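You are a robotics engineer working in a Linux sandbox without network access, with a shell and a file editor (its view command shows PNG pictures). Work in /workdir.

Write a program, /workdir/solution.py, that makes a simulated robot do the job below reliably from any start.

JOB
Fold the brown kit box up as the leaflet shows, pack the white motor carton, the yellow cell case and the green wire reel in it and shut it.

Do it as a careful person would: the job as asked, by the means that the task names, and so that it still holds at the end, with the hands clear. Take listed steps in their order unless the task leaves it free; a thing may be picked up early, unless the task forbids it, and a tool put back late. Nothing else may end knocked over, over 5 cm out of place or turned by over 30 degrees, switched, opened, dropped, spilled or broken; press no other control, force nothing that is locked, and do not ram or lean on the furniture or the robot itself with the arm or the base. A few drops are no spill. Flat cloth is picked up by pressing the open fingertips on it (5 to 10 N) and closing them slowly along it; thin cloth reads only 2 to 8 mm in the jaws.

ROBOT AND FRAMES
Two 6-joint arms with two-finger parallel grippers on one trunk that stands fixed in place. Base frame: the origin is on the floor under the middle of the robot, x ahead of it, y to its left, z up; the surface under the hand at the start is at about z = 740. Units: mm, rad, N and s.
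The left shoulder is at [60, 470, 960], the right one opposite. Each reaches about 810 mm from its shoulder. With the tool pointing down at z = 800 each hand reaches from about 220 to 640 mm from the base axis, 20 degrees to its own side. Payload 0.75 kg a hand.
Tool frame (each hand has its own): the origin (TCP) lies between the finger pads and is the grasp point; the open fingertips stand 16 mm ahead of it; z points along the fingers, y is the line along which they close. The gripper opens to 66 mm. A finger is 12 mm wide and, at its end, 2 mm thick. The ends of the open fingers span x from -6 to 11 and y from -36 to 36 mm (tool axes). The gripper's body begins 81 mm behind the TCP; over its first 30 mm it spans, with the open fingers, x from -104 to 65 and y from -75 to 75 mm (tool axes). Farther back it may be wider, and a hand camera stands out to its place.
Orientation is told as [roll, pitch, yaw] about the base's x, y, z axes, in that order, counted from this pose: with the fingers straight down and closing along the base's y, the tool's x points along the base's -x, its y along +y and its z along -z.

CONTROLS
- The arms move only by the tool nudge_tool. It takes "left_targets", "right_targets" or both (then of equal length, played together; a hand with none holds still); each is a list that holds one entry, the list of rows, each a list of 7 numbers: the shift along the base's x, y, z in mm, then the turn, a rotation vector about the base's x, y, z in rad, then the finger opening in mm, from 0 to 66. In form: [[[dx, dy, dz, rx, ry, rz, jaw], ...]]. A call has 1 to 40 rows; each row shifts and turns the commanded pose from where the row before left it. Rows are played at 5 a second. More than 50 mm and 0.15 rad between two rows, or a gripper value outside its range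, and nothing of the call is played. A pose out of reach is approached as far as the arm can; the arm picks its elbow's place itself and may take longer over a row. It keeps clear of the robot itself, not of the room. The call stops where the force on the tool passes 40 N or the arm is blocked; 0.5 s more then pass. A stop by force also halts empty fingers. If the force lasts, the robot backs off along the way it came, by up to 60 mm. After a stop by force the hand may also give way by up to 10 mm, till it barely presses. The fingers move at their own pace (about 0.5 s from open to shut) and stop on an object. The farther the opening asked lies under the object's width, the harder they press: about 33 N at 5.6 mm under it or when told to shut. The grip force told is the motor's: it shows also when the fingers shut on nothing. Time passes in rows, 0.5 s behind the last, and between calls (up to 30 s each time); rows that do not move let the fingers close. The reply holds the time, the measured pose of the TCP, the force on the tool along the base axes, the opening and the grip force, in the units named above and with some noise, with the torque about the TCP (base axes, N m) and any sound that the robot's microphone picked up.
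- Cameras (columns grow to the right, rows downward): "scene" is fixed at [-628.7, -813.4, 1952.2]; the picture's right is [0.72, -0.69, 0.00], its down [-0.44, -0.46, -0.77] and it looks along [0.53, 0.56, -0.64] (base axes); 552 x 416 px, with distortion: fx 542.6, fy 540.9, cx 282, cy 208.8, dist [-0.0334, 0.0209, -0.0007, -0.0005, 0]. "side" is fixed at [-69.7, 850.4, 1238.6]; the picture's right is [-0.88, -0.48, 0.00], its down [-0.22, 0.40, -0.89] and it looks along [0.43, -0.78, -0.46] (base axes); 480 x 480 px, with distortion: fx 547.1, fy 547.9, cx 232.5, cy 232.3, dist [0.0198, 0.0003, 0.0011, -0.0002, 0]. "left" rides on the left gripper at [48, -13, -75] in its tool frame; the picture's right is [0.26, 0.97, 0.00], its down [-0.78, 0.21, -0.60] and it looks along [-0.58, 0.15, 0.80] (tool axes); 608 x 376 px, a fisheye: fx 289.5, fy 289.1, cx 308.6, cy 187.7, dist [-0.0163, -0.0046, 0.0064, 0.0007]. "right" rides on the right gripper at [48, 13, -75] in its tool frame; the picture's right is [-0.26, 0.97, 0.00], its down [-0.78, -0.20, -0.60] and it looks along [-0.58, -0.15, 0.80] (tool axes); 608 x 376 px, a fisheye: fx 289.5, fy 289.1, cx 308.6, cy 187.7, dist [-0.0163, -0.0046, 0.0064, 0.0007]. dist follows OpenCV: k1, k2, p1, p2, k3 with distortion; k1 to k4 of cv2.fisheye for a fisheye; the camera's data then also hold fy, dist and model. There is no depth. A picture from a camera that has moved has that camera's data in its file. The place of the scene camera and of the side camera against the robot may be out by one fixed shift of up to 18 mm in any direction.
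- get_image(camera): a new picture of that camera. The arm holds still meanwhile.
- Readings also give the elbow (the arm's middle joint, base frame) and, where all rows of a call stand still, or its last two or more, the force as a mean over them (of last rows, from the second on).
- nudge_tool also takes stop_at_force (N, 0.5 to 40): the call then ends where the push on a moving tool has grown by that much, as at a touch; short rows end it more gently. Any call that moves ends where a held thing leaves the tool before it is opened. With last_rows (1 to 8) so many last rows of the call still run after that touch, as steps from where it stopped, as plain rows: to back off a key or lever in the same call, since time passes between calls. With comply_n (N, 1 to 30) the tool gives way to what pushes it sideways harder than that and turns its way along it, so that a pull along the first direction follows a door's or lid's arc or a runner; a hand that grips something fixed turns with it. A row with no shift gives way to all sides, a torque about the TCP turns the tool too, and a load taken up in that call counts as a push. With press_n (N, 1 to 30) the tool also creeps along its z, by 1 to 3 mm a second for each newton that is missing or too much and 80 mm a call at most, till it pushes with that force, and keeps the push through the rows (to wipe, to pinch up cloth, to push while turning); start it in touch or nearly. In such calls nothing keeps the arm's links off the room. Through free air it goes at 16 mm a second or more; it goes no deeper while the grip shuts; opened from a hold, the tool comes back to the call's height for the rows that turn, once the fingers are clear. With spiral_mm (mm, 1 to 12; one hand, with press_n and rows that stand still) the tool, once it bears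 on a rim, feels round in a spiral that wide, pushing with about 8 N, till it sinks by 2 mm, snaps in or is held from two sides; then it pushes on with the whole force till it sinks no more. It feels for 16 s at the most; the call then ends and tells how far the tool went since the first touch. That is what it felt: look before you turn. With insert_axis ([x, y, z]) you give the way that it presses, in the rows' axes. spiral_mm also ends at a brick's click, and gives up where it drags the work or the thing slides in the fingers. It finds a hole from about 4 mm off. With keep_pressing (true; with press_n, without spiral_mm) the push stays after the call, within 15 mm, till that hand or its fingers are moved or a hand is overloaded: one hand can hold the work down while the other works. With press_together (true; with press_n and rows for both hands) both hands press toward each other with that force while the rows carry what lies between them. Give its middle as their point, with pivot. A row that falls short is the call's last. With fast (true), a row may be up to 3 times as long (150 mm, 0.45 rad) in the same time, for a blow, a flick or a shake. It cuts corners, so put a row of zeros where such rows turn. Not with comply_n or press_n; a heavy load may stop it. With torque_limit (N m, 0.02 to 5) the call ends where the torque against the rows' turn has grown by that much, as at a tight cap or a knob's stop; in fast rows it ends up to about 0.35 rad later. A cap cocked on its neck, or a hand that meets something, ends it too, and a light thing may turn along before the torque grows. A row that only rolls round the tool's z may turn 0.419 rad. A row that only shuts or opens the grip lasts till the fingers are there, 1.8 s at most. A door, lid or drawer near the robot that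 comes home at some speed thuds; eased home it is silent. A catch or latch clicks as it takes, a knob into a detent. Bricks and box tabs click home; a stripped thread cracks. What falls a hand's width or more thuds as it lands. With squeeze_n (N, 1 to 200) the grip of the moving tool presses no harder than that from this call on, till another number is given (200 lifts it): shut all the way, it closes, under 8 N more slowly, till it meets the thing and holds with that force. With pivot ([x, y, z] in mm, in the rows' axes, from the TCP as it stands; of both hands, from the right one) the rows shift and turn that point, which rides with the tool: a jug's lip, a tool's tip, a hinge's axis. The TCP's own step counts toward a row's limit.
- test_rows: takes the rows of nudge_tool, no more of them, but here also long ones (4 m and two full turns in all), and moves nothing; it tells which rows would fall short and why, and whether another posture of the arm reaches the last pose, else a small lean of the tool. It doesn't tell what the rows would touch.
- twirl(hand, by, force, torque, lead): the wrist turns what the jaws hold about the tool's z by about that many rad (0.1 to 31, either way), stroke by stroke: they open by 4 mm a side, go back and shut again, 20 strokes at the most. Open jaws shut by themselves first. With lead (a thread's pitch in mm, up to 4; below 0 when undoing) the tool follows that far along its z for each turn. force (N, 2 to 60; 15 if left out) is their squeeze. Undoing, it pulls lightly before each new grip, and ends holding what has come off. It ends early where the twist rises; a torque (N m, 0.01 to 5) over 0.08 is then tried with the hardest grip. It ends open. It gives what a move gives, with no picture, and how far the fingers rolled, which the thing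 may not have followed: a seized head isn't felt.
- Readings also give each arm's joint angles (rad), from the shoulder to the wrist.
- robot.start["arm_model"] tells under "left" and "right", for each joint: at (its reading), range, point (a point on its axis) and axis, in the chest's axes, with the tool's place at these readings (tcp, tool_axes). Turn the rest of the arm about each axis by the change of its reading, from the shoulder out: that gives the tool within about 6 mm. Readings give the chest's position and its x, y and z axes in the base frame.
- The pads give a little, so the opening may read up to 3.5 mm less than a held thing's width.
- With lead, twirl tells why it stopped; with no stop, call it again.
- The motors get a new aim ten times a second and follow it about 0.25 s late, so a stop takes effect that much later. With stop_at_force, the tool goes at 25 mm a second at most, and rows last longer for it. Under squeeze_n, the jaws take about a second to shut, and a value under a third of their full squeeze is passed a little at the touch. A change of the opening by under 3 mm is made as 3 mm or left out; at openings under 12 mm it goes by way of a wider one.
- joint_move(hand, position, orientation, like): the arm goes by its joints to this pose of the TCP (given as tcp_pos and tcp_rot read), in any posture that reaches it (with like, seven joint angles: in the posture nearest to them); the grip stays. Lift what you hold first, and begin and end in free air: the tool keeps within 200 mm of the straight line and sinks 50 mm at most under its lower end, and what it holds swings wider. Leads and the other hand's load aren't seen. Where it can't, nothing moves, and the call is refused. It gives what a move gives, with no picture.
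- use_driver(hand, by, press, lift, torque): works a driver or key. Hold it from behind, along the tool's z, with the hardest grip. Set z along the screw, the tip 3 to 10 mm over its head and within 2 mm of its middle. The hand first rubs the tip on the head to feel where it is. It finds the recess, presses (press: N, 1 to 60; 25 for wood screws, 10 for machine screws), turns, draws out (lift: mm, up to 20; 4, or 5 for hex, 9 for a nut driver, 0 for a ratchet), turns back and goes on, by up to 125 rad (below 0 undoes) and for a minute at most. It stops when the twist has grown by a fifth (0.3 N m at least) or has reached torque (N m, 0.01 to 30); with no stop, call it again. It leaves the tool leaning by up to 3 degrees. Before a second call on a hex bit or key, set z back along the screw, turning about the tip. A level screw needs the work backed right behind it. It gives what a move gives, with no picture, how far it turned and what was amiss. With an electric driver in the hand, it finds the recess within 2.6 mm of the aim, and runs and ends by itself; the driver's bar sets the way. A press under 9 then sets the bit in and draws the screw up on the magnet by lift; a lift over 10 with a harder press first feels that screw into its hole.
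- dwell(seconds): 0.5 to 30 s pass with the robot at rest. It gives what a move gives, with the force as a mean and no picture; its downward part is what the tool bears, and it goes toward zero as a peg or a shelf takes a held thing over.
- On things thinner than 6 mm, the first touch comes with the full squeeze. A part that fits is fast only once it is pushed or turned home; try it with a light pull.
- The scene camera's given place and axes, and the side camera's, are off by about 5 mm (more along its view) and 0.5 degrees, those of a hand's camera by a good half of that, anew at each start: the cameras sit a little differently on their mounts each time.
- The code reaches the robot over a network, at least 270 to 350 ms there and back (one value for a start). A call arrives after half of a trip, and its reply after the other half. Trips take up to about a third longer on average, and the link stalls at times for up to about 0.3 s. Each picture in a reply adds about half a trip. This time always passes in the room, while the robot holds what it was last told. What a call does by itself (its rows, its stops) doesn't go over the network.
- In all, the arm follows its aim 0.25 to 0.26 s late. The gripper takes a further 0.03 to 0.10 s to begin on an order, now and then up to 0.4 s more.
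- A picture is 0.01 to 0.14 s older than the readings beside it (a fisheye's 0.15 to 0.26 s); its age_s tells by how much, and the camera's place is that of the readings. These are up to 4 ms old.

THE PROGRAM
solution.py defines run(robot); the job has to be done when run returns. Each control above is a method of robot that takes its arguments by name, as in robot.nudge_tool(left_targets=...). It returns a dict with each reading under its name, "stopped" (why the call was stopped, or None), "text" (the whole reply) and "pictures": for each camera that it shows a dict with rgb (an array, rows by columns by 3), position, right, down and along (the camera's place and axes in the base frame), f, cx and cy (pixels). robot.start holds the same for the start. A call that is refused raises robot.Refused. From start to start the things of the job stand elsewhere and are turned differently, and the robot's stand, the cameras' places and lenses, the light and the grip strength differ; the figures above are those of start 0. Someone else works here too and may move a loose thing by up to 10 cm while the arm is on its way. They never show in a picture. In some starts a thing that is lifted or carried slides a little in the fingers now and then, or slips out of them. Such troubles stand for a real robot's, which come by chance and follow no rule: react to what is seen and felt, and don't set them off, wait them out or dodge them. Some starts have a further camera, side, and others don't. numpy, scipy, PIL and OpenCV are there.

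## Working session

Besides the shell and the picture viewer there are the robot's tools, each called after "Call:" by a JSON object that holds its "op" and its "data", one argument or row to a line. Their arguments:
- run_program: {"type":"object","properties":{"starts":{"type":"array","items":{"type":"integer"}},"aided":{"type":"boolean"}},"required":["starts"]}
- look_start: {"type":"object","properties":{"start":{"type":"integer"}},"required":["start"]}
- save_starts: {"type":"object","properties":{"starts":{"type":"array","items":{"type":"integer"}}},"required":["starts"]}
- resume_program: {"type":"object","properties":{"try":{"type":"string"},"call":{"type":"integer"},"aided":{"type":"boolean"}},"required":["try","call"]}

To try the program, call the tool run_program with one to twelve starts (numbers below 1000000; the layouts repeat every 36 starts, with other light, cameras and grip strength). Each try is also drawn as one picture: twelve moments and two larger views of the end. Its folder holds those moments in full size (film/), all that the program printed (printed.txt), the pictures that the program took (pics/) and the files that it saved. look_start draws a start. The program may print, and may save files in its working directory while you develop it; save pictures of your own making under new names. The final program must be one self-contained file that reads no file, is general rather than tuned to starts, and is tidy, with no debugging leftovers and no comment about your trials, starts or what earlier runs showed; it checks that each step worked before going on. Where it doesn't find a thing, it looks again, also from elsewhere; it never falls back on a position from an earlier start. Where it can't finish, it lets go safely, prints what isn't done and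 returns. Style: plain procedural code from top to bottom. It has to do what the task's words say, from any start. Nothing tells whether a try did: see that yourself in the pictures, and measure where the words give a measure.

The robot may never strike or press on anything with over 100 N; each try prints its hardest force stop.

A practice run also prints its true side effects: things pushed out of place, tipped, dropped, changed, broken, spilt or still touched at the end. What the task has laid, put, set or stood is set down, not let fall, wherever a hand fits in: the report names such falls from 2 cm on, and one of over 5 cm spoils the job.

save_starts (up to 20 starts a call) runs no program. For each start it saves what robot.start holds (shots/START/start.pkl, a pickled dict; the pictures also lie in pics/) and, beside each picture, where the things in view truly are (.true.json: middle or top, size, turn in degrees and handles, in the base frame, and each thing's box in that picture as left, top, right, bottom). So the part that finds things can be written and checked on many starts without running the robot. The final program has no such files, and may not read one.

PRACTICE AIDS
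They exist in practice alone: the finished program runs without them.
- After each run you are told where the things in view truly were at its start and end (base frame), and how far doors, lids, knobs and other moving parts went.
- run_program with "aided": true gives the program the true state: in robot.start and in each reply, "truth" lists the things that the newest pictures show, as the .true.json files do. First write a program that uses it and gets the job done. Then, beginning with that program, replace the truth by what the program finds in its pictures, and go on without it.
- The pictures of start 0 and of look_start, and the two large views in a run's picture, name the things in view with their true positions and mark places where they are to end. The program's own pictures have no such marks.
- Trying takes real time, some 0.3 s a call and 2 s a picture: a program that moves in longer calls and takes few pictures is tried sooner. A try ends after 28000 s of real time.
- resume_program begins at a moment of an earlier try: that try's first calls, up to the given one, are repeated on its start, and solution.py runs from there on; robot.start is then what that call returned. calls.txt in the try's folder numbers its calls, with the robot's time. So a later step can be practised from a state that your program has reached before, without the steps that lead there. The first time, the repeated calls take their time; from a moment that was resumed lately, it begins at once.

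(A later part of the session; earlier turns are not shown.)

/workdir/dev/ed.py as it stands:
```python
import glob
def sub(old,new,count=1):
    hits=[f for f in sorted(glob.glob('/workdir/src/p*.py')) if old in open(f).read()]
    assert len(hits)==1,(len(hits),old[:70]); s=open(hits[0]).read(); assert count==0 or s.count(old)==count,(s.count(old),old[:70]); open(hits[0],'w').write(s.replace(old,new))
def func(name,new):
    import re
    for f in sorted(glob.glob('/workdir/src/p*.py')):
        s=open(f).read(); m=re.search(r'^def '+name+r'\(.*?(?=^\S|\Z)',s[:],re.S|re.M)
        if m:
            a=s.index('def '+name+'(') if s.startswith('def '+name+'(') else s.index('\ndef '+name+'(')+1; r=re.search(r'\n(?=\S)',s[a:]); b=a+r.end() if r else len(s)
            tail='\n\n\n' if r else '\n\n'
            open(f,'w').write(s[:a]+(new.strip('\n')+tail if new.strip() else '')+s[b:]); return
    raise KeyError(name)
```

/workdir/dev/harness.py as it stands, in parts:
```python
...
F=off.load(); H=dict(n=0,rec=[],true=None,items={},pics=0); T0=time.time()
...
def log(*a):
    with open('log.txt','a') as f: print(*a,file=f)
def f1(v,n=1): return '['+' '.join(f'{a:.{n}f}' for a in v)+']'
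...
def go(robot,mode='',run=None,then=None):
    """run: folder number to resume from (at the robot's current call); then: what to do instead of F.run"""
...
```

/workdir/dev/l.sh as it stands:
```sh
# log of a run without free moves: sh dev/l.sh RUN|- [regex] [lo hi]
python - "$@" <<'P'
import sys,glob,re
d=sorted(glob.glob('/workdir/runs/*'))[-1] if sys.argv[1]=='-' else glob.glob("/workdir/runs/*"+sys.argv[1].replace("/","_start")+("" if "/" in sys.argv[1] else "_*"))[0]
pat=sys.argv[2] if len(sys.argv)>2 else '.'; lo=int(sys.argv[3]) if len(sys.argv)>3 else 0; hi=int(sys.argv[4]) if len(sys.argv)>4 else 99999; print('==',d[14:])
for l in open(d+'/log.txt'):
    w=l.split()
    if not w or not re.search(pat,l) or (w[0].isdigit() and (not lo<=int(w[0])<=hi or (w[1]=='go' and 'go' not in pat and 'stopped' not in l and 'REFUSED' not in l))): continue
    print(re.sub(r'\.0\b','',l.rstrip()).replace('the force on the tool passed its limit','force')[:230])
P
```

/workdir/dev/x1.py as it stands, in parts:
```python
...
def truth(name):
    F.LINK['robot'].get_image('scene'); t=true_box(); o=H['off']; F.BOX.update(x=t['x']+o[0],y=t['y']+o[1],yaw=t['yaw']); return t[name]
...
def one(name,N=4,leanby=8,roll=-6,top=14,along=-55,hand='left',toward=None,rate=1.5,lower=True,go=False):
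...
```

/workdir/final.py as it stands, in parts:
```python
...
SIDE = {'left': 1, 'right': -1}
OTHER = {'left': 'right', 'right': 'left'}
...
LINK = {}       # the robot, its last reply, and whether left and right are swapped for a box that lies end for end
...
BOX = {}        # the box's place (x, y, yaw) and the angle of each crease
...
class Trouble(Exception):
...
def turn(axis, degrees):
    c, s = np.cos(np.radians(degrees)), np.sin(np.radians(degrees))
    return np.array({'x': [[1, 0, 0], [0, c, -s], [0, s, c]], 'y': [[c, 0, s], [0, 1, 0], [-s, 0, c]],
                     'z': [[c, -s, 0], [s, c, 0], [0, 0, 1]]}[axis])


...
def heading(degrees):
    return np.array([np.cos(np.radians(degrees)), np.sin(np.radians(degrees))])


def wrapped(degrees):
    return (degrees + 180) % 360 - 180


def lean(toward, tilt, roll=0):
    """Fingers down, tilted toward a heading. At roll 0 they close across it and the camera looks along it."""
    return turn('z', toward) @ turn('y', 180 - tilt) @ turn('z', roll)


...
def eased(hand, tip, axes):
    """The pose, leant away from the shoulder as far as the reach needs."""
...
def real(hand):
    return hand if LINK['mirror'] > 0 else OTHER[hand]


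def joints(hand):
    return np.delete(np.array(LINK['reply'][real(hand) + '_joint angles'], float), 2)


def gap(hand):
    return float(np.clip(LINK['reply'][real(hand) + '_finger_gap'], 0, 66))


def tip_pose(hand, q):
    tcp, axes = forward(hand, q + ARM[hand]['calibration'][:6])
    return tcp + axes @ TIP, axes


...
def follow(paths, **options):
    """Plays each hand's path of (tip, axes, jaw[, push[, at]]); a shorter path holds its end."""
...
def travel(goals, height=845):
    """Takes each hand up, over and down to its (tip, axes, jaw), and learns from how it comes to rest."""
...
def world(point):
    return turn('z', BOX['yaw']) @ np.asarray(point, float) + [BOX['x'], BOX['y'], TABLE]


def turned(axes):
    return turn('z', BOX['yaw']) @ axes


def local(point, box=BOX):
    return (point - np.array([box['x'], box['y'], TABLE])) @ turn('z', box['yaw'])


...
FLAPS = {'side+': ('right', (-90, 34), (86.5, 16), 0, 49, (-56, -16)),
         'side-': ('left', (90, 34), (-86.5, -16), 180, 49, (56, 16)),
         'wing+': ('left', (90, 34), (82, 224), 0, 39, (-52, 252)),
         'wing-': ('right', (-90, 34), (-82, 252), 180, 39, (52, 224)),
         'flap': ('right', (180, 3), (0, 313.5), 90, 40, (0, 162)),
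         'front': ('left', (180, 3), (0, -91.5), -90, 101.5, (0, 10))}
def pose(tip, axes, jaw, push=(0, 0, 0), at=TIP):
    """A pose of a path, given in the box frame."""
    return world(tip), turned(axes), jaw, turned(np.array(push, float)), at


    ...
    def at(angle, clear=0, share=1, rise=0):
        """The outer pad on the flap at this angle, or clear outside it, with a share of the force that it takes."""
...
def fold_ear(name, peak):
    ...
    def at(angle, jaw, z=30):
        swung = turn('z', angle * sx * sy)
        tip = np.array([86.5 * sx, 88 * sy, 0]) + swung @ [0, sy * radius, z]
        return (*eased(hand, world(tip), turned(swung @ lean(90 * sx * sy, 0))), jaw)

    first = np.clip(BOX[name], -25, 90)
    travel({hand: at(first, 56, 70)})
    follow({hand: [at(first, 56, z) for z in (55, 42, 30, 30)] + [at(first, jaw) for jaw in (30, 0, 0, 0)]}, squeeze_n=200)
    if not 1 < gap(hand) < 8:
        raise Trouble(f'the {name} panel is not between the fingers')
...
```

```bash
cd /workdir/dev; cat > e.py <<'E'
from ed import *
sub('''        swung = turn('z', angle * sx * sy)
        tip = np.array([86.5 * sx, 88 * sy, 0]) + swung @ [0, sy * radius, z]
        return (*eased(hand, world(tip), turned(swung @ lean(90 * sx * sy, 0))), jaw)

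    first = np.clip(BOX[name], -25, 90)
    travel({hand: at(first, 56, 70)})
    follow({hand: [at(first, 56, z) for z in (55, 42, 30, 30)] + [at(first, jaw) for jaw in (30, 0, 0, 0)]}, squeeze_n=200)
''','''        tip = np.array([86.5 * sx, 88 * sy, 0]) + turn('z', angle * sx * sy) @ [0, sy * radius, z]
        return (*eased(hand, world(tip), turned(lean((90 + max(angle, -10)) * sx * sy, 0))), jaw)

    found, first = np.clip(BOX[name], -30, 90), np.clip(BOX[name], -10, 90)
    travel({hand: at(found, 56, 70)})
    follow({hand: [at(found, 56, z) for z in (55, 42, 30, 30)] + [at(first, jaw) for jaw in (50, 30, 0, 0, 0)]}, squeeze_n=200)
''')
E
python e.py; cd ..; python dev/dry.py 2>&1 | cut -c1-170 | tail -30
cat > solution.py <<'E'
import sys; sys.path.insert(0,'/workdir/dev')
import harness
def run(robot): harness.go(robot,'truth')
E
```

```text
pin 822 {'left eye low'} [ 0.5  0.9  1.5  0.9  0.7 -1.8]
pin 822 {'right eye low'} [ 0.9  1.   1.3  0.8  0.5 -1.3]
fold_ear 880 {'right reach'} [ 0.7  0.9  0.7  0.   1.4 -1. ]
fold_ear 881 {'right limit[1]', 'right reach'} [ 0.8  1.2  0.5  0.   1.4 -1. ]
fold_ear 884 {'right limit[1]'} [0.9 1.1 0.7 0.  0.9 2. ]
pin 822 {'right eye low'} [ 0.9  1.1  1.   0.7  0.7 -1.2]
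pin 822 {'right rail low'} [ 0.9  1.   1.2  0.6  0.6 -2.7]
roll_front 920 {'hands 20 eye f-'} [ 1.2  1.1  0.6 -0.4  0.9 -0.9]
roll_front 921 {'right limit[1]'} [ 1.2  1.2  0.6 -0.3  0.8 -0.9]
work 1199 {'hands 19 eye f-'} [ 0.3  0.   1.7  0.3  1.3 -1.3] [ 0.4  0.   1.7  0.3  1.3 -1.3]
pin 822 {'right eye low'} [ 0.4  0.8  1.7  1.   0.7 -2. ]
pin 822 {'left eye low'} [ 1.   1.2  0.9  0.6  0.7 -1. ]
pin 822 {'left eye low'} [ 0.9  1.1  1.1  0.7  0.7 -1.2]
ok 161 calls 447
```

Call:
{"op": "run_program", "data": {
  "starts": [8,14],
  "aided": true
}}

```text
start 8: the program ran to its end; ended at 1038 s after 338 calls; force stops 0; side effects: none; picture: runs/067_start8/film.png
truly, at the start (base frame, mm): brown kit box middle [441.0, 72.0, 741.0], turned 174.0 degrees; white motor carton middle [570.0, 294.0, 755.0], turned 59.0 degrees; brown kit box inside top [441.0, 70.0, 743.0], turned 174.0 degrees; yellow cell case middle [561.0, -455.0, 751.0], turned -21.0 degrees; green wire reel middle [534.0, 426.0, 754.0], turned -53.0 degrees; brown kit box right lid wing middle [317.0, -147.0, 741.0], turned to 0.0 degrees (shut 90.0, open 0.0); brown kit box right back ear middle [319.0, -32.0, 741.0], turned to 0.0 degrees (shut 90.0, open 0.0); brown kit box lid middle [418.0, -154.0, 741.0], turned to 0.0 degrees (shut 90.0, open 0.0); brown kit box back wall middle [429.0, -44.0, 741.0], turned to -0.0 degrees (shut 90.0, open 0.0); brown kit box right front ear middle [343.0, 200.0, 741.0], turned to -0.0 degrees (shut 90.0, open 0.0); brown kit box front wall middle [453.0, 188.0, 741.0], turned to -0.0 degrees (shut 90.0, open 0.0); brown kit box wall top middle [456.0, 215.0, 741.0], turned to -0.0 degrees (shut 90.0, open 0.0); brown kit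 box lid flap middle [407.0, -260.0, 741.0], turned to 0.0 degrees (shut 90.0, open 0.0); brown kit box inner wall middle [459.0, 243.0, 741.0], turned to 0.0 degrees (shut 90.0, open 0.0); brown kit box right side middle [330.0, 83.0, 741.0], turned to 0.0 degrees (shut 90.0, open 0.0); brown kit box left lid wing middle [518.0, -168.0, 741.0], turned to 0.0 degrees (shut 90.0, open 0.0)
truly, at the end (base frame, mm): brown kit box middle [417.0, 86.0, 742.0], turned 178.0 degrees; white motor carton middle [422.0, 400.0, 755.0], turned 0.0 degrees; brown kit box inside top [417.0, 84.0, 743.0], turned 178.0 degrees; yellow cell case middle [561.0, -455.0, 751.0], turned -21.0 degrees; green wire reel middle [534.0, 426.0, 754.0], turned -53.0 degrees; brown kit box wall top middle [420.0, 174.0, 790.0], turned to 94.6 degrees (shut 90.0, open 0.0); brown kit box front wall middle [420.0, 178.0, 766.0], turned to 89.5 degrees (shut 90.0, open 0.0); brown kit box inner wall middle [420.0, 171.0, 766.0], turned to 84.6 degrees (shut 90.0, open 0.0); brown kit box right front ear middle [363.0, 176.0, 765.0], turned to 89.6 degrees (shut 90.0, open 0.0); brown kit box lid flap middle [408.0, -248.0, 742.0], turned to 0.2 degrees (shut 90.0, open 0.0); brown kit box left front ear middle [476.0, 173.0, 765.0], turned to 89.6 degrees (shut 90.0, open 0.0); brown kit box lid middle [411.0, -141.0, 741.0], turned to 0.0 degrees (shut 90.0, open 0.0); brown kit box right lid wing middle [310.0, -142.0, 742.0], turned to 0.0 degrees (shut 90.0, open 0.0); brown kit box left lid wing middle [512.0, -147.0, 742.0], turned to 0.3 degrees (shut 90.0, open 0.0); brown kit box right side middle [331.0, 88.0, 766.0], turned to 91.3 degrees (shut 90.0, open 0.0); brown kit box left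 side middle [503.0, 84.0, 766.0], turned to 91.3 degrees (shut 90.0, open 0.0)
truly, parts that move: brown kit box right lid wing turns from 90 (shut) to 0 (open) degrees: 0 at the start, 0 to 0.4 on the way, 0 at the end; brown kit box right back ear turns from 90 (shut) to 0 (open) degrees: 0 at the start, -78.9 to 154.7 on the way, 87.5 at the end; brown kit box lid turns from 90 (shut) to 0 (open) degrees: 0 at the start, -0.3 to 0.3 on the way, 0 at the end; brown kit box back wall turns from 90 (shut) to 0 (open) degrees: -0 at the start, -1.5 to 1.8 on the way, -0 at the end; brown kit box right front ear turns from 90 (shut) to 0 (open) degrees: -0 at the start, -78.9 to 154.5 on the way, 89.6 at the end; brown kit box front wall turns from 90 (shut) to 0 (open) degrees: -0 at the start, -8 to 90.5 on the way, 89.5 at the end; brown kit box wall top turns from 90 (shut) to 0 (open) degrees: -0 at the start, -0.2 to 98.5 on the way, 94.6 at the end; brown kit box lid flap turns from 90 (shut) to 0 (open) degrees: 0 at the start, 0 to 0.2 on the way, 0.2 at the end
folding the back ear- panel: the back ear- panel is not between the fingers
folding the back ear- panel: the back ear- panel is not between the fingers
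Not done: folding the wing+ panel did not work.

start 14: the program ran to its end; ended at 578 s after 194 calls; force stops 0; side effects: none; picture: runs/067_start14/film.png
truly, at the start (base frame, mm): brown kit box middle [398.0, -18.0, 741.0], turned 173.0 degrees; white motor carton middle [512.0, 276.0, 755.0], turned -154.0 degrees; brown kit box inside top [398.0, -20.0, 743.0], turned 173.0 degrees; yellow cell case middle [334.0, -409.0, 751.0], turned -22.0 degrees; green wire reel middle [361.0, 366.0, 754.0], turned 20.0 degrees; brown kit box back wall middle [385.0, -133.0, 741.0], turned to -0.0 degrees (shut 90.0, open 0.0); brown kit box right back ear middle [274.0, -120.0, 741.0], turned to 0.0 degrees (shut 90.0, open 0.0); brown kit box right front ear middle [301.0, 111.0, 741.0], turned to -0.0 degrees (shut 90.0, open 0.0); brown kit box inner wall middle [418.0, 153.0, 741.0], turned to 0.0 degrees (shut 90.0, open 0.0); brown kit box wall top middle [415.0, 125.0, 741.0], turned to -0.0 degrees (shut 90.0, open 0.0); brown kit box front wall middle [411.0, 98.0, 741.0], turned to -0.0 degrees (shut 90.0, open 0.0); brown kit box lid middle [372.0, -244.0, 741.0], turned to 0.0 degrees (shut 90.0, open 0.0); brown kit box right lid wing middle [271.0, -235.0, 741.0], turned to 0.0 degrees (shut 90.0, open 0.0); brown kit box right side middle [288.0, -5.0, 741.0], turned to 0.0 degrees (shut 90.0, open 0.0); brown kit box left back ear middle [495.0, -146.0, 741.0], turned to 0.0 degrees (shut 90.0, open 0.0); brown kit box left lid wing middle [472.0, -259.0, 741.0], turned to 0.0 degrees (shut 90.0, open 0.0)
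truly, at the end (base frame, mm): brown kit box middle [427.0, 81.0, 741.0], turned -175.0 degrees; white motor carton middle [519.0, 404.0, 755.0], turned -179.0 degrees; brown kit box inside top [427.0, 80.0, 743.0], turned -175.0 degrees; yellow cell case middle [310.0, -429.0, 751.0], turned -1.0 degrees; green wire reel middle [368.0, 402.0, 754.0], turned 35.0 degrees; brown kit box inner wall middle [414.0, 252.0, 742.0], turned to -0.0 degrees (shut 90.0, open 0.0); brown kit box lid flap middle [454.0, -251.0, 742.0], turned to 0.2 degrees (shut 90.0, open 0.0); brown kit box wall top middle [416.0, 225.0, 742.0], turned to -0.0 degrees (shut 90.0, open 0.0); brown kit box front wall middle [418.0, 197.0, 742.0], turned to 0.0 degrees (shut 90.0, open 0.0); brown kit box lid middle [445.0, -145.0, 741.0], turned to 0.0 degrees (shut 90.0, open 0.0); brown kit box left front ear middle [529.0, 207.0, 742.0], turned to 0.0 degrees (shut 90.0, open 0.0); brown kit box right lid wing middle [345.0, -156.0, 742.0], turned to 0.2 degrees (shut 90.0, open 0.0); brown kit box right front ear middle [307.0, 190.0, 742.0], turned to 0.0 degrees (shut 90.0, open 0.0); brown kit box left lid wing middle [547.0, -140.0, 742.0], turned to 0.2 degrees (shut 90.0, open 0.0); brown kit box left side middle [538.0, 90.0, 742.0], turned to 0.3 degrees (shut 90.0, open 0.0); brown kit box right side middle [317.0, 73.0, 742.0], turned to 0.0 degrees (shut 90.0, open 0.0)
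truly, parts that move: brown kit box back wall turns from 90 (shut) to 0 (open) degrees: -0 at the start, -0 to 0.1 on the way, -0 at the end; brown kit box right back ear turns from 90 (shut) to 0 (open) degrees: 0 at the start, 0 to 0.1 on the way, 0.1 at the end; brown kit box right front ear turns from 90 (shut) to 0 (open) degrees: -0 at the start, -0 to 0.1 on the way, 0 at the end; brown kit box inner wall turns from 90 (shut) to 0 (open) degrees: 0 at the start, 0 to 0 on the way, -0 at the end; brown kit box wall top turns from 90 (shut) to 0 (open) degrees: -0 at the start, -0 to -0 on the way, -0 at the end; brown kit box front wall turns from 90 (shut) to 0 (open) degrees: -0 at the start, -0 to 0.1 on the way, 0 at the end; brown kit box lid turns from 90 (shut) to 0 (open) degrees: 0 at the start, -0.1 to 0 on the way, 0 at the end; brown kit box right lid wing turns from 90 (shut) to 0 (open) degrees: 0 at the start, 0 to 0.3 on the way, 0.2 at the end
Not done: folding the side+ panel did not work.
```

```bash
cd /workdir; for s in 8 14; do sh dev/l.sh 067/$s 'LOOK|TROUBLE|Error|wall|force|REFUSED|click' | cut -c1-200; cat runs/067_start$s/printed.txt; done
```

```text
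== 067_start8
56 LOOK () [441 72 174.1] err [-0.4 -0.3 0.2]
63 LOOK () [422.5 83.8 176.6] err [-0.5 -0.4 0.2]
70 LOOK () [418.3 85.3 177.1] err [-0.6 -0.4 0.1]
81 LOOK ('side+', 'front ear+', 'back ear+') [420.4 83.5 177.8] err [-0.5 -0.6 0.2] side+=6/0
92 LOOK ('side+', 'front ear+', 'back ear+') [424.6 79.9 179.8] err [-0.7 -0.5 0.3] side+=8/3
99 LOOK () [414.3 83.5 179.7] err [-0.5 -0.7 0.3] side+=3/3
110 LOOK ('side+', 'front ear+', 'back ear+') [417.8 82.6 181.1] err [-0.1 -0.4 0.1] side+=99/92 fear+=3/-42 bear+=0/-42
121 LOOK ('side-', 'front ear-', 'back ear-') [416.7 85.5 181.7] err [-0.9 -0.7 0.4] side+=97/92 fear+=-44/-42 bear+=-43/-42? side-=91/92 fear-=0/-41
132 LOOK ('front ear+',) [417.2 85.4 181.9] err [-1.1 -0.7 0.3] side+=94/91 fear+=90/88 bear+=-42/-42? side-=92/92 fear-=-42/-41
143 LOOK ('front ear-',) [418.2 86.4 181.9] err [-1.1 -0.6 0.3] side+=93/91 fear+=89/88 bear+=-42/-42? side-=89/90 fear-=89/89
154 LOOK ('back ear+',) [418.8 85.5 181.6] err [-0.9 -0.9 0.3] side+=90/90 fear+=89/88 bear+=86/-42? side-=89/90 fear-=89/89
163 LOOK ('back ear-',) [418.2 88.5 181.7] err [-0.8 -0.9 0.2] side+=90/90 fear+=88/88 bear+=87/-42? side-=90/90 fear-=88/89
172 LOOK ('back ear-',) [418.3 90.5 181.7] err [-1.1 -0.7 0.3] side+=91/90 fear+=89/88 bear+=88/-42? side-=90/90 fear-=88/88 bear-=-18/0?
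183 LOOK ('back ear-',) [417.6 88.6 181] err [-1 -0.4 0.2] side+=90/90 fear+=89/88 bear+=88/-42? side-=91/92 fear-=88/88 bear-=94/0?
193 LOOK ('front',) [418.7 90.2 181.1] err [-0.7 -0.4 0] front=4/0 top=0/9 side+=90/90 fear+=89/88 bear+=87/-42? side-=91/92 fear-=89/88 bear-=91/0?
203 LOOK ('front',) [419.2 90.6 181] err [-1.2 -0.3 0.2] front=10/8 top=10/10 side+=90/90 fear+=89/87 bear+=87/-42? side-=91/92 fear-=88/88 bear-=91/0?
219 LOOK ('front',) [420.3 88 181.3] err [-1.3 0.3 0.2] front=34/51 top=36/57 inner=76/34 side+=91/90 fear+=88/88 bear+=87/-42? side-=89/92 fear-=90/89 bear-=90/0?
230 roll_front:921 r [65.8 -86.2 52.5] d[1 0.5 0.3] r[0.2 -0.9 -0.7] F[8 21 30] g0  ['heard: click, click']
236 LOOK ('front',) [420.3 88.1 180.7] err [-1.3 -0.2 0.2] front=81/90 top=89/95 inner=88/84 side+=92/92 fear+=87/90 bear+=87/-42? side-=90/91 fear-=85/90 bear-=90/0?
247 LOOK ('wing+',) [420.8 88.9 180.6] err [-1.7 -0.3 0.5] front=91/90 top=94/95 inner=84/84 side+=92/92 fear+=90/90 bear+=87/-42? wing+=5/0 side-=90/91 fear-=90/90 bear-=90/0?
258 LOOK ('wing+',) [420.8 89.1 180.6] err [-1.8 0.1 0.6] front=91/90 top=95/95 inner=84/84 side+=93/91 fear+=90/90 bear+=87/-42? wing+=4/0 side-=90/91 fear-=90/90 bear-=90/0?
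269 LOOK ('wing+',) [421.3 90.2 180.8] err [-1.9 0.2 0.4] front=91/90 top=94/95 inner=84/84 side+=92/91 fear+=90/90 bear+=87/-42? wing+=7/0 side-=90/91 fear-=90/90 bear-=90/0?
280 LOOK ('wing+',) [421.4 90.9 180.8] err [-1.8 0 0.6] front=91/90 top=94/95 inner=83/84 side+=93/91 fear+=90/90 bear+=87/-42? wing+=4/0 side-=90/91 fear-=90/90 bear-=90/0?
291 LOOK ('wing+',) [433.6 93 178.7] err [-1.7 0.1 0.6] front=91/90 top=94/95 inner=84/84 side+=93/91 fear+=90/90 bear+=87/-42? wing+=5/0 side-=88/91 fear-=90/90 bear-=90/0?
298 LOOK () [418.4 84.9 179] err [-1.7 -0 0.3] front=91/90 top=95/95 inner=83/84 side+=93/91 fear+=90/90 bear+=87/-42? side-=89/91 fear-=90/90 bear-=90/0?
309 LOOK ('wing+',) [418.4 85.4 179] err [-1.3 -0.2 0.4] front=91/90 top=95/95 inner=84/84 side+=93/91 fear+=90/90 bear+=87/-42? side-=89/91 fear-=90/90 bear-=89/0?
320 LOOK ('wing+',) [427.8 88.5 177.6] err [-1.3 -0.1 0.4] front=91/90 top=95/95 inner=84/84 side+=93/91 fear+=90/90 bear+=87/-42? wing+=6/0 side-=89/91 fear-=90/90 bear-=90/0?
327 LOOK () [416.8 84.7 178.3] err [-1.7 -0 0.4] front=91/90 top=94/95 inner=84/84 side+=93/91 fear+=90/90 bear+=87/-42? side-=88/91 fear-=90/90 bear-=90/0?
338 LOOK ('wing+',) [417.6 86.1 178.5] err [-1.8 -0.1 0.3] front=91/90 top=94/95 inner=84/85 side+=92/91 fear+=90/90 bear+=87/-42? wing+=7/0 side-=88/91 fear-=90/90 bear-=90/0?
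wall 499 t 1036.5
folding the back ear- panel: the back ear- panel is not between the fingers
folding the back ear- panel: the back ear- panel is not between the fingers
Not done: folding the wing+ panel did not work.
== 067_start14
56 LOOK () [397.8 -17.9 173.4] err [-8.7 -2.1 -0.1]
67 LOOK () [397.8 -17.9 173.4] err [-8.4 -2.2 -0.1]
78 LOOK () [397.8 -17.9 173.4] err [-8.4 -2.3 -0.2]
85 LOOK () [421.9 77.1 178] err [-8.3 -2.7 -0.2]
96 LOOK ('side+', 'front ear+', 'back ear+') [425 74.7 179.8] err [-8.2 -2.3 -0.2]
103 LOOK () [420.7 87.8 180] err [-8.5 -2.7 -0.1]
114 LOOK ('side+', 'front ear+', 'back ear+') [424.2 85.6 181.8] err [-8.2 -2.2 -0.2]
125 LOOK ('side+', 'front ear+', 'back ear+') [427.3 82.9 183.2] err [-8.2 -2.5 -0.1]
136 LOOK ('side+', 'front ear+', 'back ear+') [428.9 81.2 185] err [-8.4 -2.6 -0.2]
143 LOOK () [419 85.6 181.8] err [-8.4 -2.6 -0.1]
154 LOOK ('side+', 'front ear+', 'back ear+') [419.8 84.3 183.3] err [-8.4 -2.4 -0.1]
165 LOOK ('side+', 'front ear+', 'back ear+') [423.6 82.2 184.6] err [-8.5 -2.3 -0.1]
172 LOOK () [422.5 84.6 182.4] err [-8.3 -2.5 -0.1]
183 LOOK ('side+', 'front ear+', 'back ear+') [424.3 82.8 183.3] err [-8.5 -2.4 -0.1]
194 LOOK ('side+', 'front ear+', 'back ear+') [427.3 81.4 184.5] err [-8.3 -2.3 -0.1]
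wall 287 t 576.5
Not done: folding the side+ panel did not work.
```

```bash
cd /workdir; sh dev/l.sh 067/14 'bend|pin' 86 125 | cut -c1-150; sh dev/l.sh 067/8 'bend|pin' 237 260 | cut -c1-150; cat dev/x1.py | sed -n '/^def one/,$p' | head -8
```

```text
== 067_start14
87 pin:822 l [-57.7 -15.5 4.5] d[-1.7 0.5 1.5] r[-0.1 0.5 -0.2] F[5 -3 23] g0
89 bend_flap:858 r [67.2 18.1 49.7] d[-10 2.1 3.3] r[-0 0.8 -0.5] F[6 7 2] g21.3
90 bend_flap:858 r [26.9 28.1 7.1] d[-12.5 12.1 -13.4] r[1.8 0.5 -0.6] F[7 13 13] g18.6
92 bend_flap:864 r [85.4 14.7 102] d[-1.1 -1.3 0.8] r[0.1 0.3 -0.1] F[0 -0 -5] g18.2
93 bend_flap:866 l [-56.7 -15.7 71.7] d[-0.7 0.3 -1.3] r[-0 -0.4 0.2] F[1 0 -4] g0
105 pin:822 l [-56.8 -14.8 5] d[-0.8 1.2 2] r[0.1 0.4 -0.2] F[4 0 20] g0
107 bend_flap:858 r [66.4 19.1 47.4] d[-10.8 3.1 1] r[0 0.8 -0.5] F[5 7 3] g21.3
108 bend_flap:858 r [27.7 28.7 6.5] d[-11.8 12.7 -14] r[1.7 0.3 -0.8] F[8 13 13] g19
110 bend_flap:864 r [86.9 14.5 100.8] d[0.4 -1.5 -0.4] r[-0.4 -0.1 -0.1] F[0 1 -4] g18.2
111 bend_flap:866 l [-56.1 -15.3 74.9] d[-0.1 0.7 1.9] r[0.2 -0.4 0] F[1 -1 -4] g0
116 pin:822 l [-56.1 -15.7 5.4] d[-0.1 0.3 2.4] r[0.1 0.3 -0.2] F[1 -2 24] g0
118 bend_flap:858 r [65.8 18 48.6] d[-11.3 2 2.2] r[-0.3 0.6 -0.8] F[7 7 3] g22
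119 bend_flap:858 r [27.2 30.5 5.7] d[-12.2 14.5 -14.7] r[2 0.3 -0.7] F[7 10 11] g18.6
121 bend_flap:864 r [84.4 13.7 101.9] d[-2 -2.3 0.7] r[0 0.2 -0.2] F[0 0 -4] g18.2
122 bend_flap:866 l [-53.5 -14.2 72.8] d[2.5 1.8 -0.2] r[0.2 -0.4 -0.5] F[2 0 -4] g0
== 067_start8
238 pin:822 r [-53.3 249.2 5.3] d[-1.3 -2.8 2.3] r[-0.3 0.4 0.7] F[1 -1 24] g0
240 bend_flap:858 l [57.2 220.8 42] d[-15.4 -3.2 5.6] r[0.2 1.1 0.6] F[7 -12 2] g21.8
241 bend_flap:858 l [52.8 218.9 38.3] d[-16.2 -5.1 2.2] r[-0.2 1 0.9] F[8 -12 2] g17.8
243 bend_flap:864 l [90.8 225.1 93.1] d[-0.7 1.1 2.9] r[0 0.3 0] F[1 -2 -4] g44.2
244 bend_flap:866 r [-50.6 250.4 71.6] d[1.4 -1.6 -1.4] r[-0.1 -0.4 0.5] F[1 0 -5] g0
249 pin:822 r [-54 251.1 5.5] d[-2 -0.9 2.5] r[0 0.6 0.4] F[-0 0 22] g0
251 bend_flap:858 l [56.9 220.4 39.6] d[-15.7 -3.6 3.2] r[0.2 1 0.7] F[8 -11 1] g21.8
252 bend_flap:858 l [53.5 219.4 37.1] d[-15.4 -4.6 1.1] r[-0.2 1 0.7] F[8 -12 2] g17.8
254 bend_flap:864 l [90.6 227.1 91.7] d[-0.9 3.1 1.5] r[0.1 0 -0] F[0 -2 -4] g44.2
255 bend_flap:866 r [-51.5 250.8 74.5] d[0.5 -1.2 1.5] r[-0.2 0.1 0.3] F[1 1 -4] g0
260 pin:822 r [-54 250.8 5.5] d[-2 -1.2 2.5] r[0.3 0.4 0.2] F[3 0 21] g0
def one(name,N=4,leanby=8,roll=-6,top=14,along=-55,hand='left',toward=None,rate=1.5,lower=True,go=False):
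    _,crease,outward,length,tw,inset=F.FLAPS[name]; toward=tw if toward is None else toward
    frame,origin=F.turn('z',outward),np.r_[crease,1.5]; origin[1 if name[:4] in('side','wing') else 0]=along
    axes=frame@F.turn('y',-roll)@F.lean(toward,leanby); g=60; half=frame@F.turn('y',-roll)@[g/2,0,0]
    def at(angle,clear=0,N=0,dz=0,down=0):
        c,s=F.heading(angle); x,z=length*c+1.5*s+clear,length*s-1.5*c+dz
        return F.pose(origin+frame@[x,0,z]-half,axes,g,frame@[-N*c,0,-down-N*s],F.TIP+axes.T@half)
    def tips():
```

```bash
cd /workdir; python - <<'E'
s=open('dev/x1.py').read(); s=s[:s.index('def one(')]
s+='''def one(name,N=7,leanby=34,roll=6,top=15,down=0,dz=-2,g=60,go=False,step=1.5,note=''):
    hand,leaning,crease,outward,length,spot=F.FLAPS[name]
    frame,origin=F.turn('z',outward),np.r_[crease,1.5]; rolled=frame@F.turn('y',roll)
    axes=rolled@frame.T@F.lean(leaning[0],leanby); half=rolled@[g/2,0,0]; corner=5*np.sin(np.radians(leanby))
    def at(angle,clear=0,N=0,dz=0,down=0):
        c,s=F.heading(angle); x,z=length*c+1.5*s+clear,length*s-1.5*c+dz+corner
        return F.pose(origin+frame@[x,0,z]-half,axes,g,frame@[-N,0,-down],F.TIP+axes.T@half)
    def tips():
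        tip,a=F.tip_pose(hand,F.joints(hand)); a=a[:,1]@F.turned(frame); a=a*np.sign(a[0]); o=(F.local(tip)-[*crease,0])@frame+a*F.gap(hand)/2
        f=np.array(F.LINK['reply'][F.real(hand)+'_force'])@F.turned(frame); return f'({o[0]:.1f},{o[1]:.0f},{o[2]-corner:.1f}) F{f[0]:.0f},{f[2]:.0f}'
    if go: F.travel({hand:at(0,8,0,22)})
    s=[]; x0=np.array([F.BOX['x'],F.BOX['y'],F.BOX['yaw']])
    F.follow({hand:[at(0,8,0,z) for z in (14,14,8,3)]+[at(0,c,0,dz,down) for c in (5,3,1.5,0)]},squeeze_n=200); s.append(tips())
    F.follow({hand:[at(0,0,n,dz,down) for n in (.4*N,.8*N,N,N)]}); s.append(tips())
    F.follow({hand:[at(0,0,N,z) for z in np.linspace(dz-1,0,4)]}); s.append(tips())
    F.follow({hand:[at(a,0,N) for a in np.r_[1:top:step,top,top]]}); s.append(tips()); a=truth(name)
    F.follow({hand:[at(top,c,n) for c,n in ((0,N/2),(2,0),(6,0))]+[at(0,8,0,14)]})
    log('TRIAL',name,f'N{N} lean{leanby} roll{roll} down{down},{dz} g{g}:','|'.join(s),f'-> {a:.1f}',f1(F.wrapped(np.array([F.BOX['x'],F.BOX['y'],F.BOX['yaw']])-x0),0))
def pin(name):
    hand,leaning,crease,outward,length,spot=F.FLAPS[name]; F.pin(F.OTHER[hand],spot,F.lean(-90*F.SIDE[hand],38),14)
'''
open('dev/x1.py','w').write(s)
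E
cat > solution.py <<'E'
import sys; sys.path.insert(0,'/workdir/dev')
import harness, x1
from harness import F
def go():
    x1.pin('side+')
    for lean in (34,20,10):
        for i,kw in enumerate((dict(),dict(down=4),dict(down=4,N=4),dict(down=4,roll=3),dict(down=4,roll=12,g=36))): x1.one('side+',leanby=lean,go=i==0,**kw)
def run(robot): harness.go(robot,'truth',('067',85),go)
E
```

```text
(no output)
```

Call:
{"op": "resume_program", "data": {
  "try": "067_start14",
  "call": 85,
  "aided": true
}}

```text
start 14: the program ran to its end; ended at 398 s after 95 calls; force stops 0; side effects: kit box is still touched; picture: runs/068_start14/film.png
truly, at the start (base frame, mm): brown kit box middle [398.0, -18.0, 741.0], turned 173.0 degrees; white motor carton middle [512.0, 276.0, 755.0], turned -154.0 degrees; brown kit box inside top [398.0, -20.0, 743.0], turned 173.0 degrees; yellow cell case middle [334.0, -409.0, 751.0], turned -22.0 degrees; green wire reel middle [361.0, 366.0, 754.0], turned 20.0 degrees; brown kit box back wall middle [385.0, -133.0, 741.0], turned to -0.0 degrees (shut 90.0, open 0.0); brown kit box right back ear middle [274.0, -120.0, 741.0], turned to 0.0 degrees (shut 90.0, open 0.0); brown kit box right front ear middle [301.0, 111.0, 741.0], turned to -0.0 degrees (shut 90.0, open 0.0); brown kit box inner wall middle [418.0, 153.0, 741.0], turned to 0.0 degrees (shut 90.0, open 0.0); brown kit box wall top middle [415.0, 125.0, 741.0], turned to -0.0 degrees (shut 90.0, open 0.0); brown kit box front wall middle [411.0, 98.0, 741.0], turned to -0.0 degrees (shut 90.0, open 0.0); brown kit box lid middle [372.0, -244.0, 741.0], turned to 0.0 degrees (shut 90.0, open 0.0); brown kit box right lid wing middle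 [271.0, -235.0, 741.0], turned to 0.0 degrees (shut 90.0, open 0.0); brown kit box right side middle [288.0, -5.0, 741.0], turned to 0.0 degrees (shut 90.0, open 0.0); brown kit box left back ear middle [495.0, -146.0, 741.0], turned to 0.0 degrees (shut 90.0, open 0.0); brown kit box left lid wing middle [472.0, -259.0, 741.0], turned to 0.0 degrees (shut 90.0, open 0.0)
truly, at the end (base frame, mm): brown kit box middle [435.0, 70.0, 741.0], turned -172.0 degrees; white motor carton middle [519.0, 404.0, 755.0], turned -179.0 degrees; brown kit box inside top [435.0, 69.0, 743.0], turned -172.0 degrees; yellow cell case middle [310.0, -429.0, 751.0], turned -1.0 degrees; green wire reel middle [368.0, 402.0, 754.0], turned 35.0 degrees; brown kit box right side middle [325.0, 55.0, 741.0], turned to -0.0 degrees (shut 90.0, open 0.0); brown kit box left side middle [545.0, 85.0, 742.0], turned to 0.1 degrees (shut 90.0, open 0.0); brown kit box right back ear middle [341.0, -59.0, 742.0], turned to 0.0 degrees (shut 90.0, open 0.0); brown kit box front wall middle [419.0, 186.0, 742.0], turned to 0.0 degrees (shut 90.0, open 0.0); brown kit box left front ear middle [529.0, 202.0, 742.0], turned to 0.0 degrees (shut 90.0, open 0.0); brown kit box wall top middle [416.0, 213.0, 742.0], turned to -0.0 degrees (shut 90.0, open 0.0); brown kit box right front ear middle [309.0, 172.0, 742.0], turned to 0.0 degrees (shut 90.0, open 0.0); brown kit box left back ear middle [560.0, -29.0, 742.0], turned to 0.1 degrees (shut 90.0, open 0.0); brown kit box back wall middle [451.0, -45.0, 741.0], turned to 0.1 degrees (shut 90.0, open 0.0); brown kit box inner wall middle [412.0, 241.0, 742.0], turned to -0.0 degrees (shut 90.0, open 0.0); brown kit box right lid wing middle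 [366.0, -172.0, 742.0], turned to 0.2 degrees (shut 90.0, open 0.0)
truly, parts that move: brown kit box back wall turns from 90 (shut) to 0 (open) degrees: -0 at the start, -0 to 0.1 on the way, 0.1 at the end; brown kit box right back ear turns from 90 (shut) to 0 (open) degrees: 0 at the start, 0 to 0 on the way, 0 at the end; brown kit box right front ear turns from 90 (shut) to 0 (open) degrees: -0 at the start, -0 to 0.1 on the way, 0 at the end; brown kit box inner wall turns from 90 (shut) to 0 (open) degrees: 0 at the start, 0 to 0 on the way, -0 at the end; brown kit box wall top turns from 90 (shut) to 0 (open) degrees: -0 at the start, -0 to -0 on the way, -0 at the end; brown kit box front wall turns from 90 (shut) to 0 (open) degrees: -0 at the start, -0 to 0.1 on the way, 0 at the end; brown kit box lid turns from 90 (shut) to 0 (open) degrees: 0 at the start, 0 to 0 on the way, -0 at the end; brown kit box right lid wing turns from 90 (shut) to 0 (open) degrees: 0 at the start, 0 to 0.2 on the way, 0.2 at the end
```

```bash
cd /workdir; sh dev/l.sh - 'TRIAL|TROUBLE|Error|wall|pin'
```

```text
== 068_start14
87 pin:822 l [-57.2 -14.5 5.7] d[-1.2 1.5 2.7] r[0.1 0.6 -0.8] F[3 -1 23] g0
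TRIAL side+ N7 lean34 roll6 down0,-2 g60: (52.5,-4,1.6) F6,7|(47,-2,1.9) F14,0|(46.5,-2,2) F4,-6|(43.7,3,8.4) F7,-6 -> 7.6 [3 -1 1]
TRIAL side+ N7 lean34 roll6 down4,-2 g60: (56.8,-2,0.6) F12,19|(47,-0,0.6) F13,3|(46.8,-1,1.5) F6,-5|(44.9,3,8.2) F6,-7 -> 7.1 [2 -1 1]
TRIAL side+ N4 lean34 roll6 down4,-2 g60: (58.3,-2,0.7) F13,18|(48.7,-2,0.8) F10,6|(47.4,-3,1.9) F-1,-6|(37.2,2,13.5) F0,-5 -> 0.9 [0 0 0]
TRIAL side+ N7 lean34 roll3 down4,-2 g60: (55.3,-2,0.7) F11,18|(47.4,-3,1.3) F10,2|(47.7,-2,0.9) F4,-6|(45.1,1,8.4) F5,-7 -> 8.5 [1 -1 1]
TRIAL side+ N7 lean34 roll12 down4,-2 g36: (56,-4,0.9) F13,22|(48.2,-2,1.1) F11,4|(47.7,-2,0.9) F5,-6|(46.5,1,8.4) F6,-8 -> 7.7 [1 -1 1]
TRIAL side+ N7 lean20 roll6 down0,-2 g60: (49,-2,0.3) F8,4|(47.4,-2,0.1) F9,-1|(47.3,-3,1.4) F6,-6|(44.5,2,9.3) F6,-8 -> 9.7 [1 -1 1]
TRIAL side+ N7 lean20 roll6 down4,-2 g60: (55.2,-1,0.4) F14,14|(47.5,-0,0.3) F11,2|(46.7,-1,1.7) F5,-5|(45.7,2,9.3) F8,-8 -> 10 [1 -0 1]
TRIAL side+ N4 lean20 roll6 down4,-2 g60: (54.9,-1,0.5) F15,16|(47.4,-1,0.7) F11,3|(47.5,-1,0.7) F4,-4|(35.8,3,14.6) F1,-5 -> 0.2 [0 0 0]
TRIAL side+ N7 lean20 roll3 down4,-2 g60: (53.9,-1,0.3) F15,16|(47.4,-0,0.7) F8,4|(47.3,-1,0.7) F5,-5|(45.5,2,8.6) F6,-9 -> 8.9 [1 -0 0]
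TRIAL side+ N7 lean20 roll12 down4,-2 g36: (54.4,-1,0.9) F16,17|(47.9,-0,0.8) F10,3|(48,-0,0.8) F7,-4|(30.4,6,16.8) F0,-5 -> 0.1 [0 -0 0]
TRIAL side+ N7 lean10 roll6 down0,-2 g60: (49.5,0,0.5) F10,6|(46.5,0,1.8) F15,0|(47.4,0,1.8) F3,-6|(45.9,3,8.1) F3,-7 -> 8.9 [1 -0 1]
TRIAL side+ N7 lean10 roll6 down4,-2 g60: (55.7,-0,0.3) F15,15|(47.2,1,0.7) F12,1|(47.1,1,0.7) F4,-4|(45.8,3,8.1) F7,-8 -> 9.2 [1 -1 1]
TRIAL side+ N4 lean10 roll6 down4,-2 g60: (55.4,2,-0.3) F15,16|(47.4,2,0.1) F12,3|(47.6,2,0.6) F5,-4|(47,2,8.2) F5,-8 -> 8 [0 0 0]
TRIAL side+ N7 lean10 roll3 down4,-2 g60: (54.3,1,0.6) F12,12|(47.6,2,0.5) F10,3|(47.5,3,1.3) F8,-4|(46.5,3,7.9) F8,-8 -> 9.2 [0 0 0]
TRIAL side+ N7 lean10 roll12 down4,-2 g36: (54.8,1,0.5) F16,16|(47.2,2,0.7) F11,6|(46.9,2,1.3) F8,-4|(46.7,2,8) F8,-7 -> 8.9 [0 -0 0]
wall 149 t 397.6
```

```bash
cd /workdir; python - <<'E'
s=open('dev/x1.py').read()
s=s.replace("step=1.5,note=''):","step=1.5,joined=False,more=()):")
s=s.replace("    F.follow({hand:[at(0,8,0,z) for z in (14,14,8,3)]","    rows=[]\n    def fol(p,**k):\n        rows.extend(p[hand])\n        if not joined: F.follow(p,**k)\n    fol({hand:[at(0,8,0,z) for z in (14,14,8,3)]")
s=s.replace("    F.follow({hand:[at(0,0,n,dz,down)","    fol({hand:[at(0,0,n,dz,down)").replace("    F.follow({hand:[at(0,0,N,z) for z in np","    fol({hand:[at(0,0,N,z) for z in np")
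s=s.replace("    F.follow({hand:[at(a,0,N) for a in np.r_[1:top:step,top,top]]}); s.append(tips()); a=truth(name)\n","""    fol({hand:[at(a,0,N) for a in np.r_[1:top:step,top,top]]})
    if joined: F.follow({hand:rows}); s=[]
    s.append(tips()); box=dict(F.BOX); a=truth(name)
    for t in more:
        if a<3: break
        F.BOX.update(box); F.follow({hand:[at(a,0,N) for a in np.r_[top+step:t:step,t]]}); top=t; s.append(f'{a:.1f} then '+tips()); a=truth(name)
""")
open('dev/x1.py','w').write(s)
E
cat > solution.py <<'E'
import sys; sys.path.insert(0,'/workdir/dev')
import harness, x1
from harness import F
def go():
    x1.pin('side+')
    for lean in (34,15):
        for i in range(3): x1.one('side+',leanby=lean,go=i==0,joined=True)
    for lean in (34,34,15): x1.one('side+',leanby=lean,go=True,more=(18,21,24,28,32))
def run(robot): harness.go(robot,'truth',('067',85),go)
E
```

```text
(no output)
```

Call:
{"op": "resume_program", "data": {
  "try": "067_start14",
  "call": 85,
  "aided": true
}}

```text
start 14: the program ran to its end; ended at 327 s after 49 calls; force stops 0; side effects: kit box is still touched; picture: runs/069_start14/film.png
truly, at the start (base frame, mm): brown kit box middle [398.0, -18.0, 741.0], turned 173.0 degrees; white motor carton middle [512.0, 276.0, 755.0], turned -154.0 degrees; brown kit box inside top [398.0, -20.0, 743.0], turned 173.0 degrees; yellow cell case middle [334.0, -409.0, 751.0], turned -22.0 degrees; green wire reel middle [361.0, 366.0, 754.0], turned 20.0 degrees; brown kit box back wall middle [385.0, -133.0, 741.0], turned to -0.0 degrees (shut 90.0, open 0.0); brown kit box right back ear middle [274.0, -120.0, 741.0], turned to 0.0 degrees (shut 90.0, open 0.0); brown kit box right front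 ear middle [301.0, 111.0, 741.0], turned to -0.0 degrees (shut 90.0, open 0.0); brown kit box inner wall middle [418.0, 153.0, 741.0], turned to 0.0 degrees (shut 90.0, open 0.0); brown kit box wall top middle [415.0, 125.0, 741.0], turned to -0.0 degrees (shut 90.0, open 0.0); brown kit box front wall middle [411.0, 98.0, 741.0], turned to -0.0 degrees (shut 90.0, open 0.0); brown kit box lid middle [372.0, -244.0, 741.0], turned to 0.0 degrees (shut 90.0, open 0.0); brown kit box right lid wing middle [271.0, -235.0, 741.0], turned to 0.0 degrees (shut 90.0, open 0.0); brown kit box right side middle [288.0, -5.0, 741.0], turned to 0.0 degrees (shut 90.0, open 0.0); brown kit box left back ear middle [495.0, -146.0, 741.0], turned to 0.0 degrees (shut 90.0, open 0.0); brown kit box left lid wing middle [472.0, -259.0, 741.0], turned to 0.0 degrees (shut 90.0, open 0.0)
truly, at the end (base frame, mm): brown kit box middle [436.0, 69.0, 741.0], turned -172.0 degrees; white motor carton middle [519.0, 404.0, 755.0], turned -179.0 degrees; brown kit box inside top [436.0, 67.0, 743.0], turned -172.0 degrees; yellow cell case middle [310.0, -429.0, 751.0], turned -1.0 degrees; green wire reel middle [368.0, 402.0, 754.0], turned 35.0 degrees; brown kit box right side middle [326.0, 53.0, 741.0], turned to 0.0 degrees (shut 90.0, open 0.0); brown kit box left side middle [546.0, 86.0, 742.0], turned to 0.1 degrees (shut 90.0, open 0.0); brown kit box right back ear middle [343.0, -62.0, 742.0], turned to 0.0 degrees (shut 90.0, open 0.0); brown kit box front wall middle [419.0, 184.0, 742.0], turned to 0.0 degrees (shut 90.0, open 0.0); brown kit box left front ear middle [528.0, 202.0, 742.0], turned to 0.0 degrees (shut 90.0, open 0.0); brown kit box wall top middle [415.0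, 212.0, 742.0], turned to -0.0 degrees (shut 90.0, open 0.0); brown kit box right front ear middle [309.0, 169.0, 742.0], turned to 0.1 degrees (shut 90.0, open 0.0); brown kit box back wall middle [453.0, -46.0, 741.0], turned to 0.0 degrees (shut 90.0, open 0.0); brown kit box left back ear middle [563.0, -29.0, 742.0], turned to 0.1 degrees (shut 90.0, open 0.0); brown kit box inner wall middle [411.0, 239.0, 742.0], turned to -0.0 degrees (shut 90.0, open 0.0); brown kit box right lid wing middle [370.0, -174.0, 742.0], turned to 0.2 degrees (shut 90.0, open 0.0)
truly, parts that move: brown kit box back wall turns from 90 (shut) to 0 (open) degrees: -0 at the start, -0 to 0.1 on the way, 0 at the end; brown kit box right back ear turns from 90 (shut) to 0 (open) degrees: 0 at the start, 0 to 0.1 on the way, 0 at the end; brown kit box right front ear turns from 90 (shut) to 0 (open) degrees: -0 at the start, -0 to 0.1 on the way, 0.1 at the end; brown kit box inner wall turns from 90 (shut) to 0 (open) degrees: 0 at the start, 0 to 0 on the way, -0 at the end; brown kit box wall top turns from 90 (shut) to 0 (open) degrees: -0 at the start, -0 to -0 on the way, -0 at the end; brown kit box front wall turns from 90 (shut) to 0 (open) degrees: -0 at the start, -0 to -0 on the way, 0 at the end; brown kit box lid turns from 90 (shut) to 0 (open) degrees: 0 at the start, 0 to 0 on the way, -0 at the end; brown kit box right lid wing turns from 90 (shut) to 0 (open) degrees: 0 at the start, 0 to 0.2 on the way, 0.2 at the end
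```

```bash
cd /workdir; sh dev/l.sh - 'TROUBLE|Error|wall|pin'; grep TRIAL runs/069*/log.txt
```

```text
== 069_start14
87 pin:822 l [-56 -14.4 5] d[-0 1.6 2] r[0.3 0.3 -0.4] F[3 -1 23] g0
wall 55 t 326.6
TRIAL side+ N7 lean34 roll6 down0,-2 g60: (42.7,3,8.5) F6,-6 -> 7.4 [3 -1 2]
TRIAL side+ N7 lean34 roll6 down0,-2 g60: (44.2,2,8.6) F3,-9 -> 8.6 [2 -1 1]
TRIAL side+ N7 lean34 roll6 down0,-2 g60: (44.9,1,9.1) F6,-8 -> 8.1 [1 -1 1]
TRIAL side+ N7 lean15 roll6 down0,-2 g60: (45.3,2,8.3) F7,-8 -> 8.9 [1 -1 1]
TRIAL side+ N7 lean15 roll6 down0,-2 g60: (45.5,2,8.8) F7,-8 -> 9.2 [1 -0 1]
TRIAL side+ N7 lean15 roll6 down0,-2 g60: (44.6,2,8.1) F7,-8 -> 8.7 [1 -0 1]
TRIAL side+ N7 lean34 roll6 down0,-2 g60: (49.4,-3,0.8) F7,6|(48.4,-2,0.8) F12,-0|(47.1,-3,3.4) F-0,-7|(29.7,5,18.6) F-3,-5 -> 0.2 [1 -0 1]
TRIAL side+ N7 lean34 roll6 down0,-2 g60: (50.3,-1,1.1) F8,6|(47.9,-1,1.2) F12,-1|(46.7,-0,1.7) F1,-8|(44.5,4,9.4) F6,-8|8.9 then (30.2,8,21.1) F-0,-4 -> 0.0 [1 -1 1]
TRIAL side+ N7 lean15 roll6 down0,-2 g60: (47.3,-1,1.4) F9,5|(46.7,0,1.2) F13,-1|(47.1,1,1.7) F8,-6|(45.5,2,8.3) F6,-9|9.3 then (44.9,3,9.8) F6,-9|10.8 then (26.0,11,21.5) F-1,-5 -> -0.0 [1 -1 1]
```

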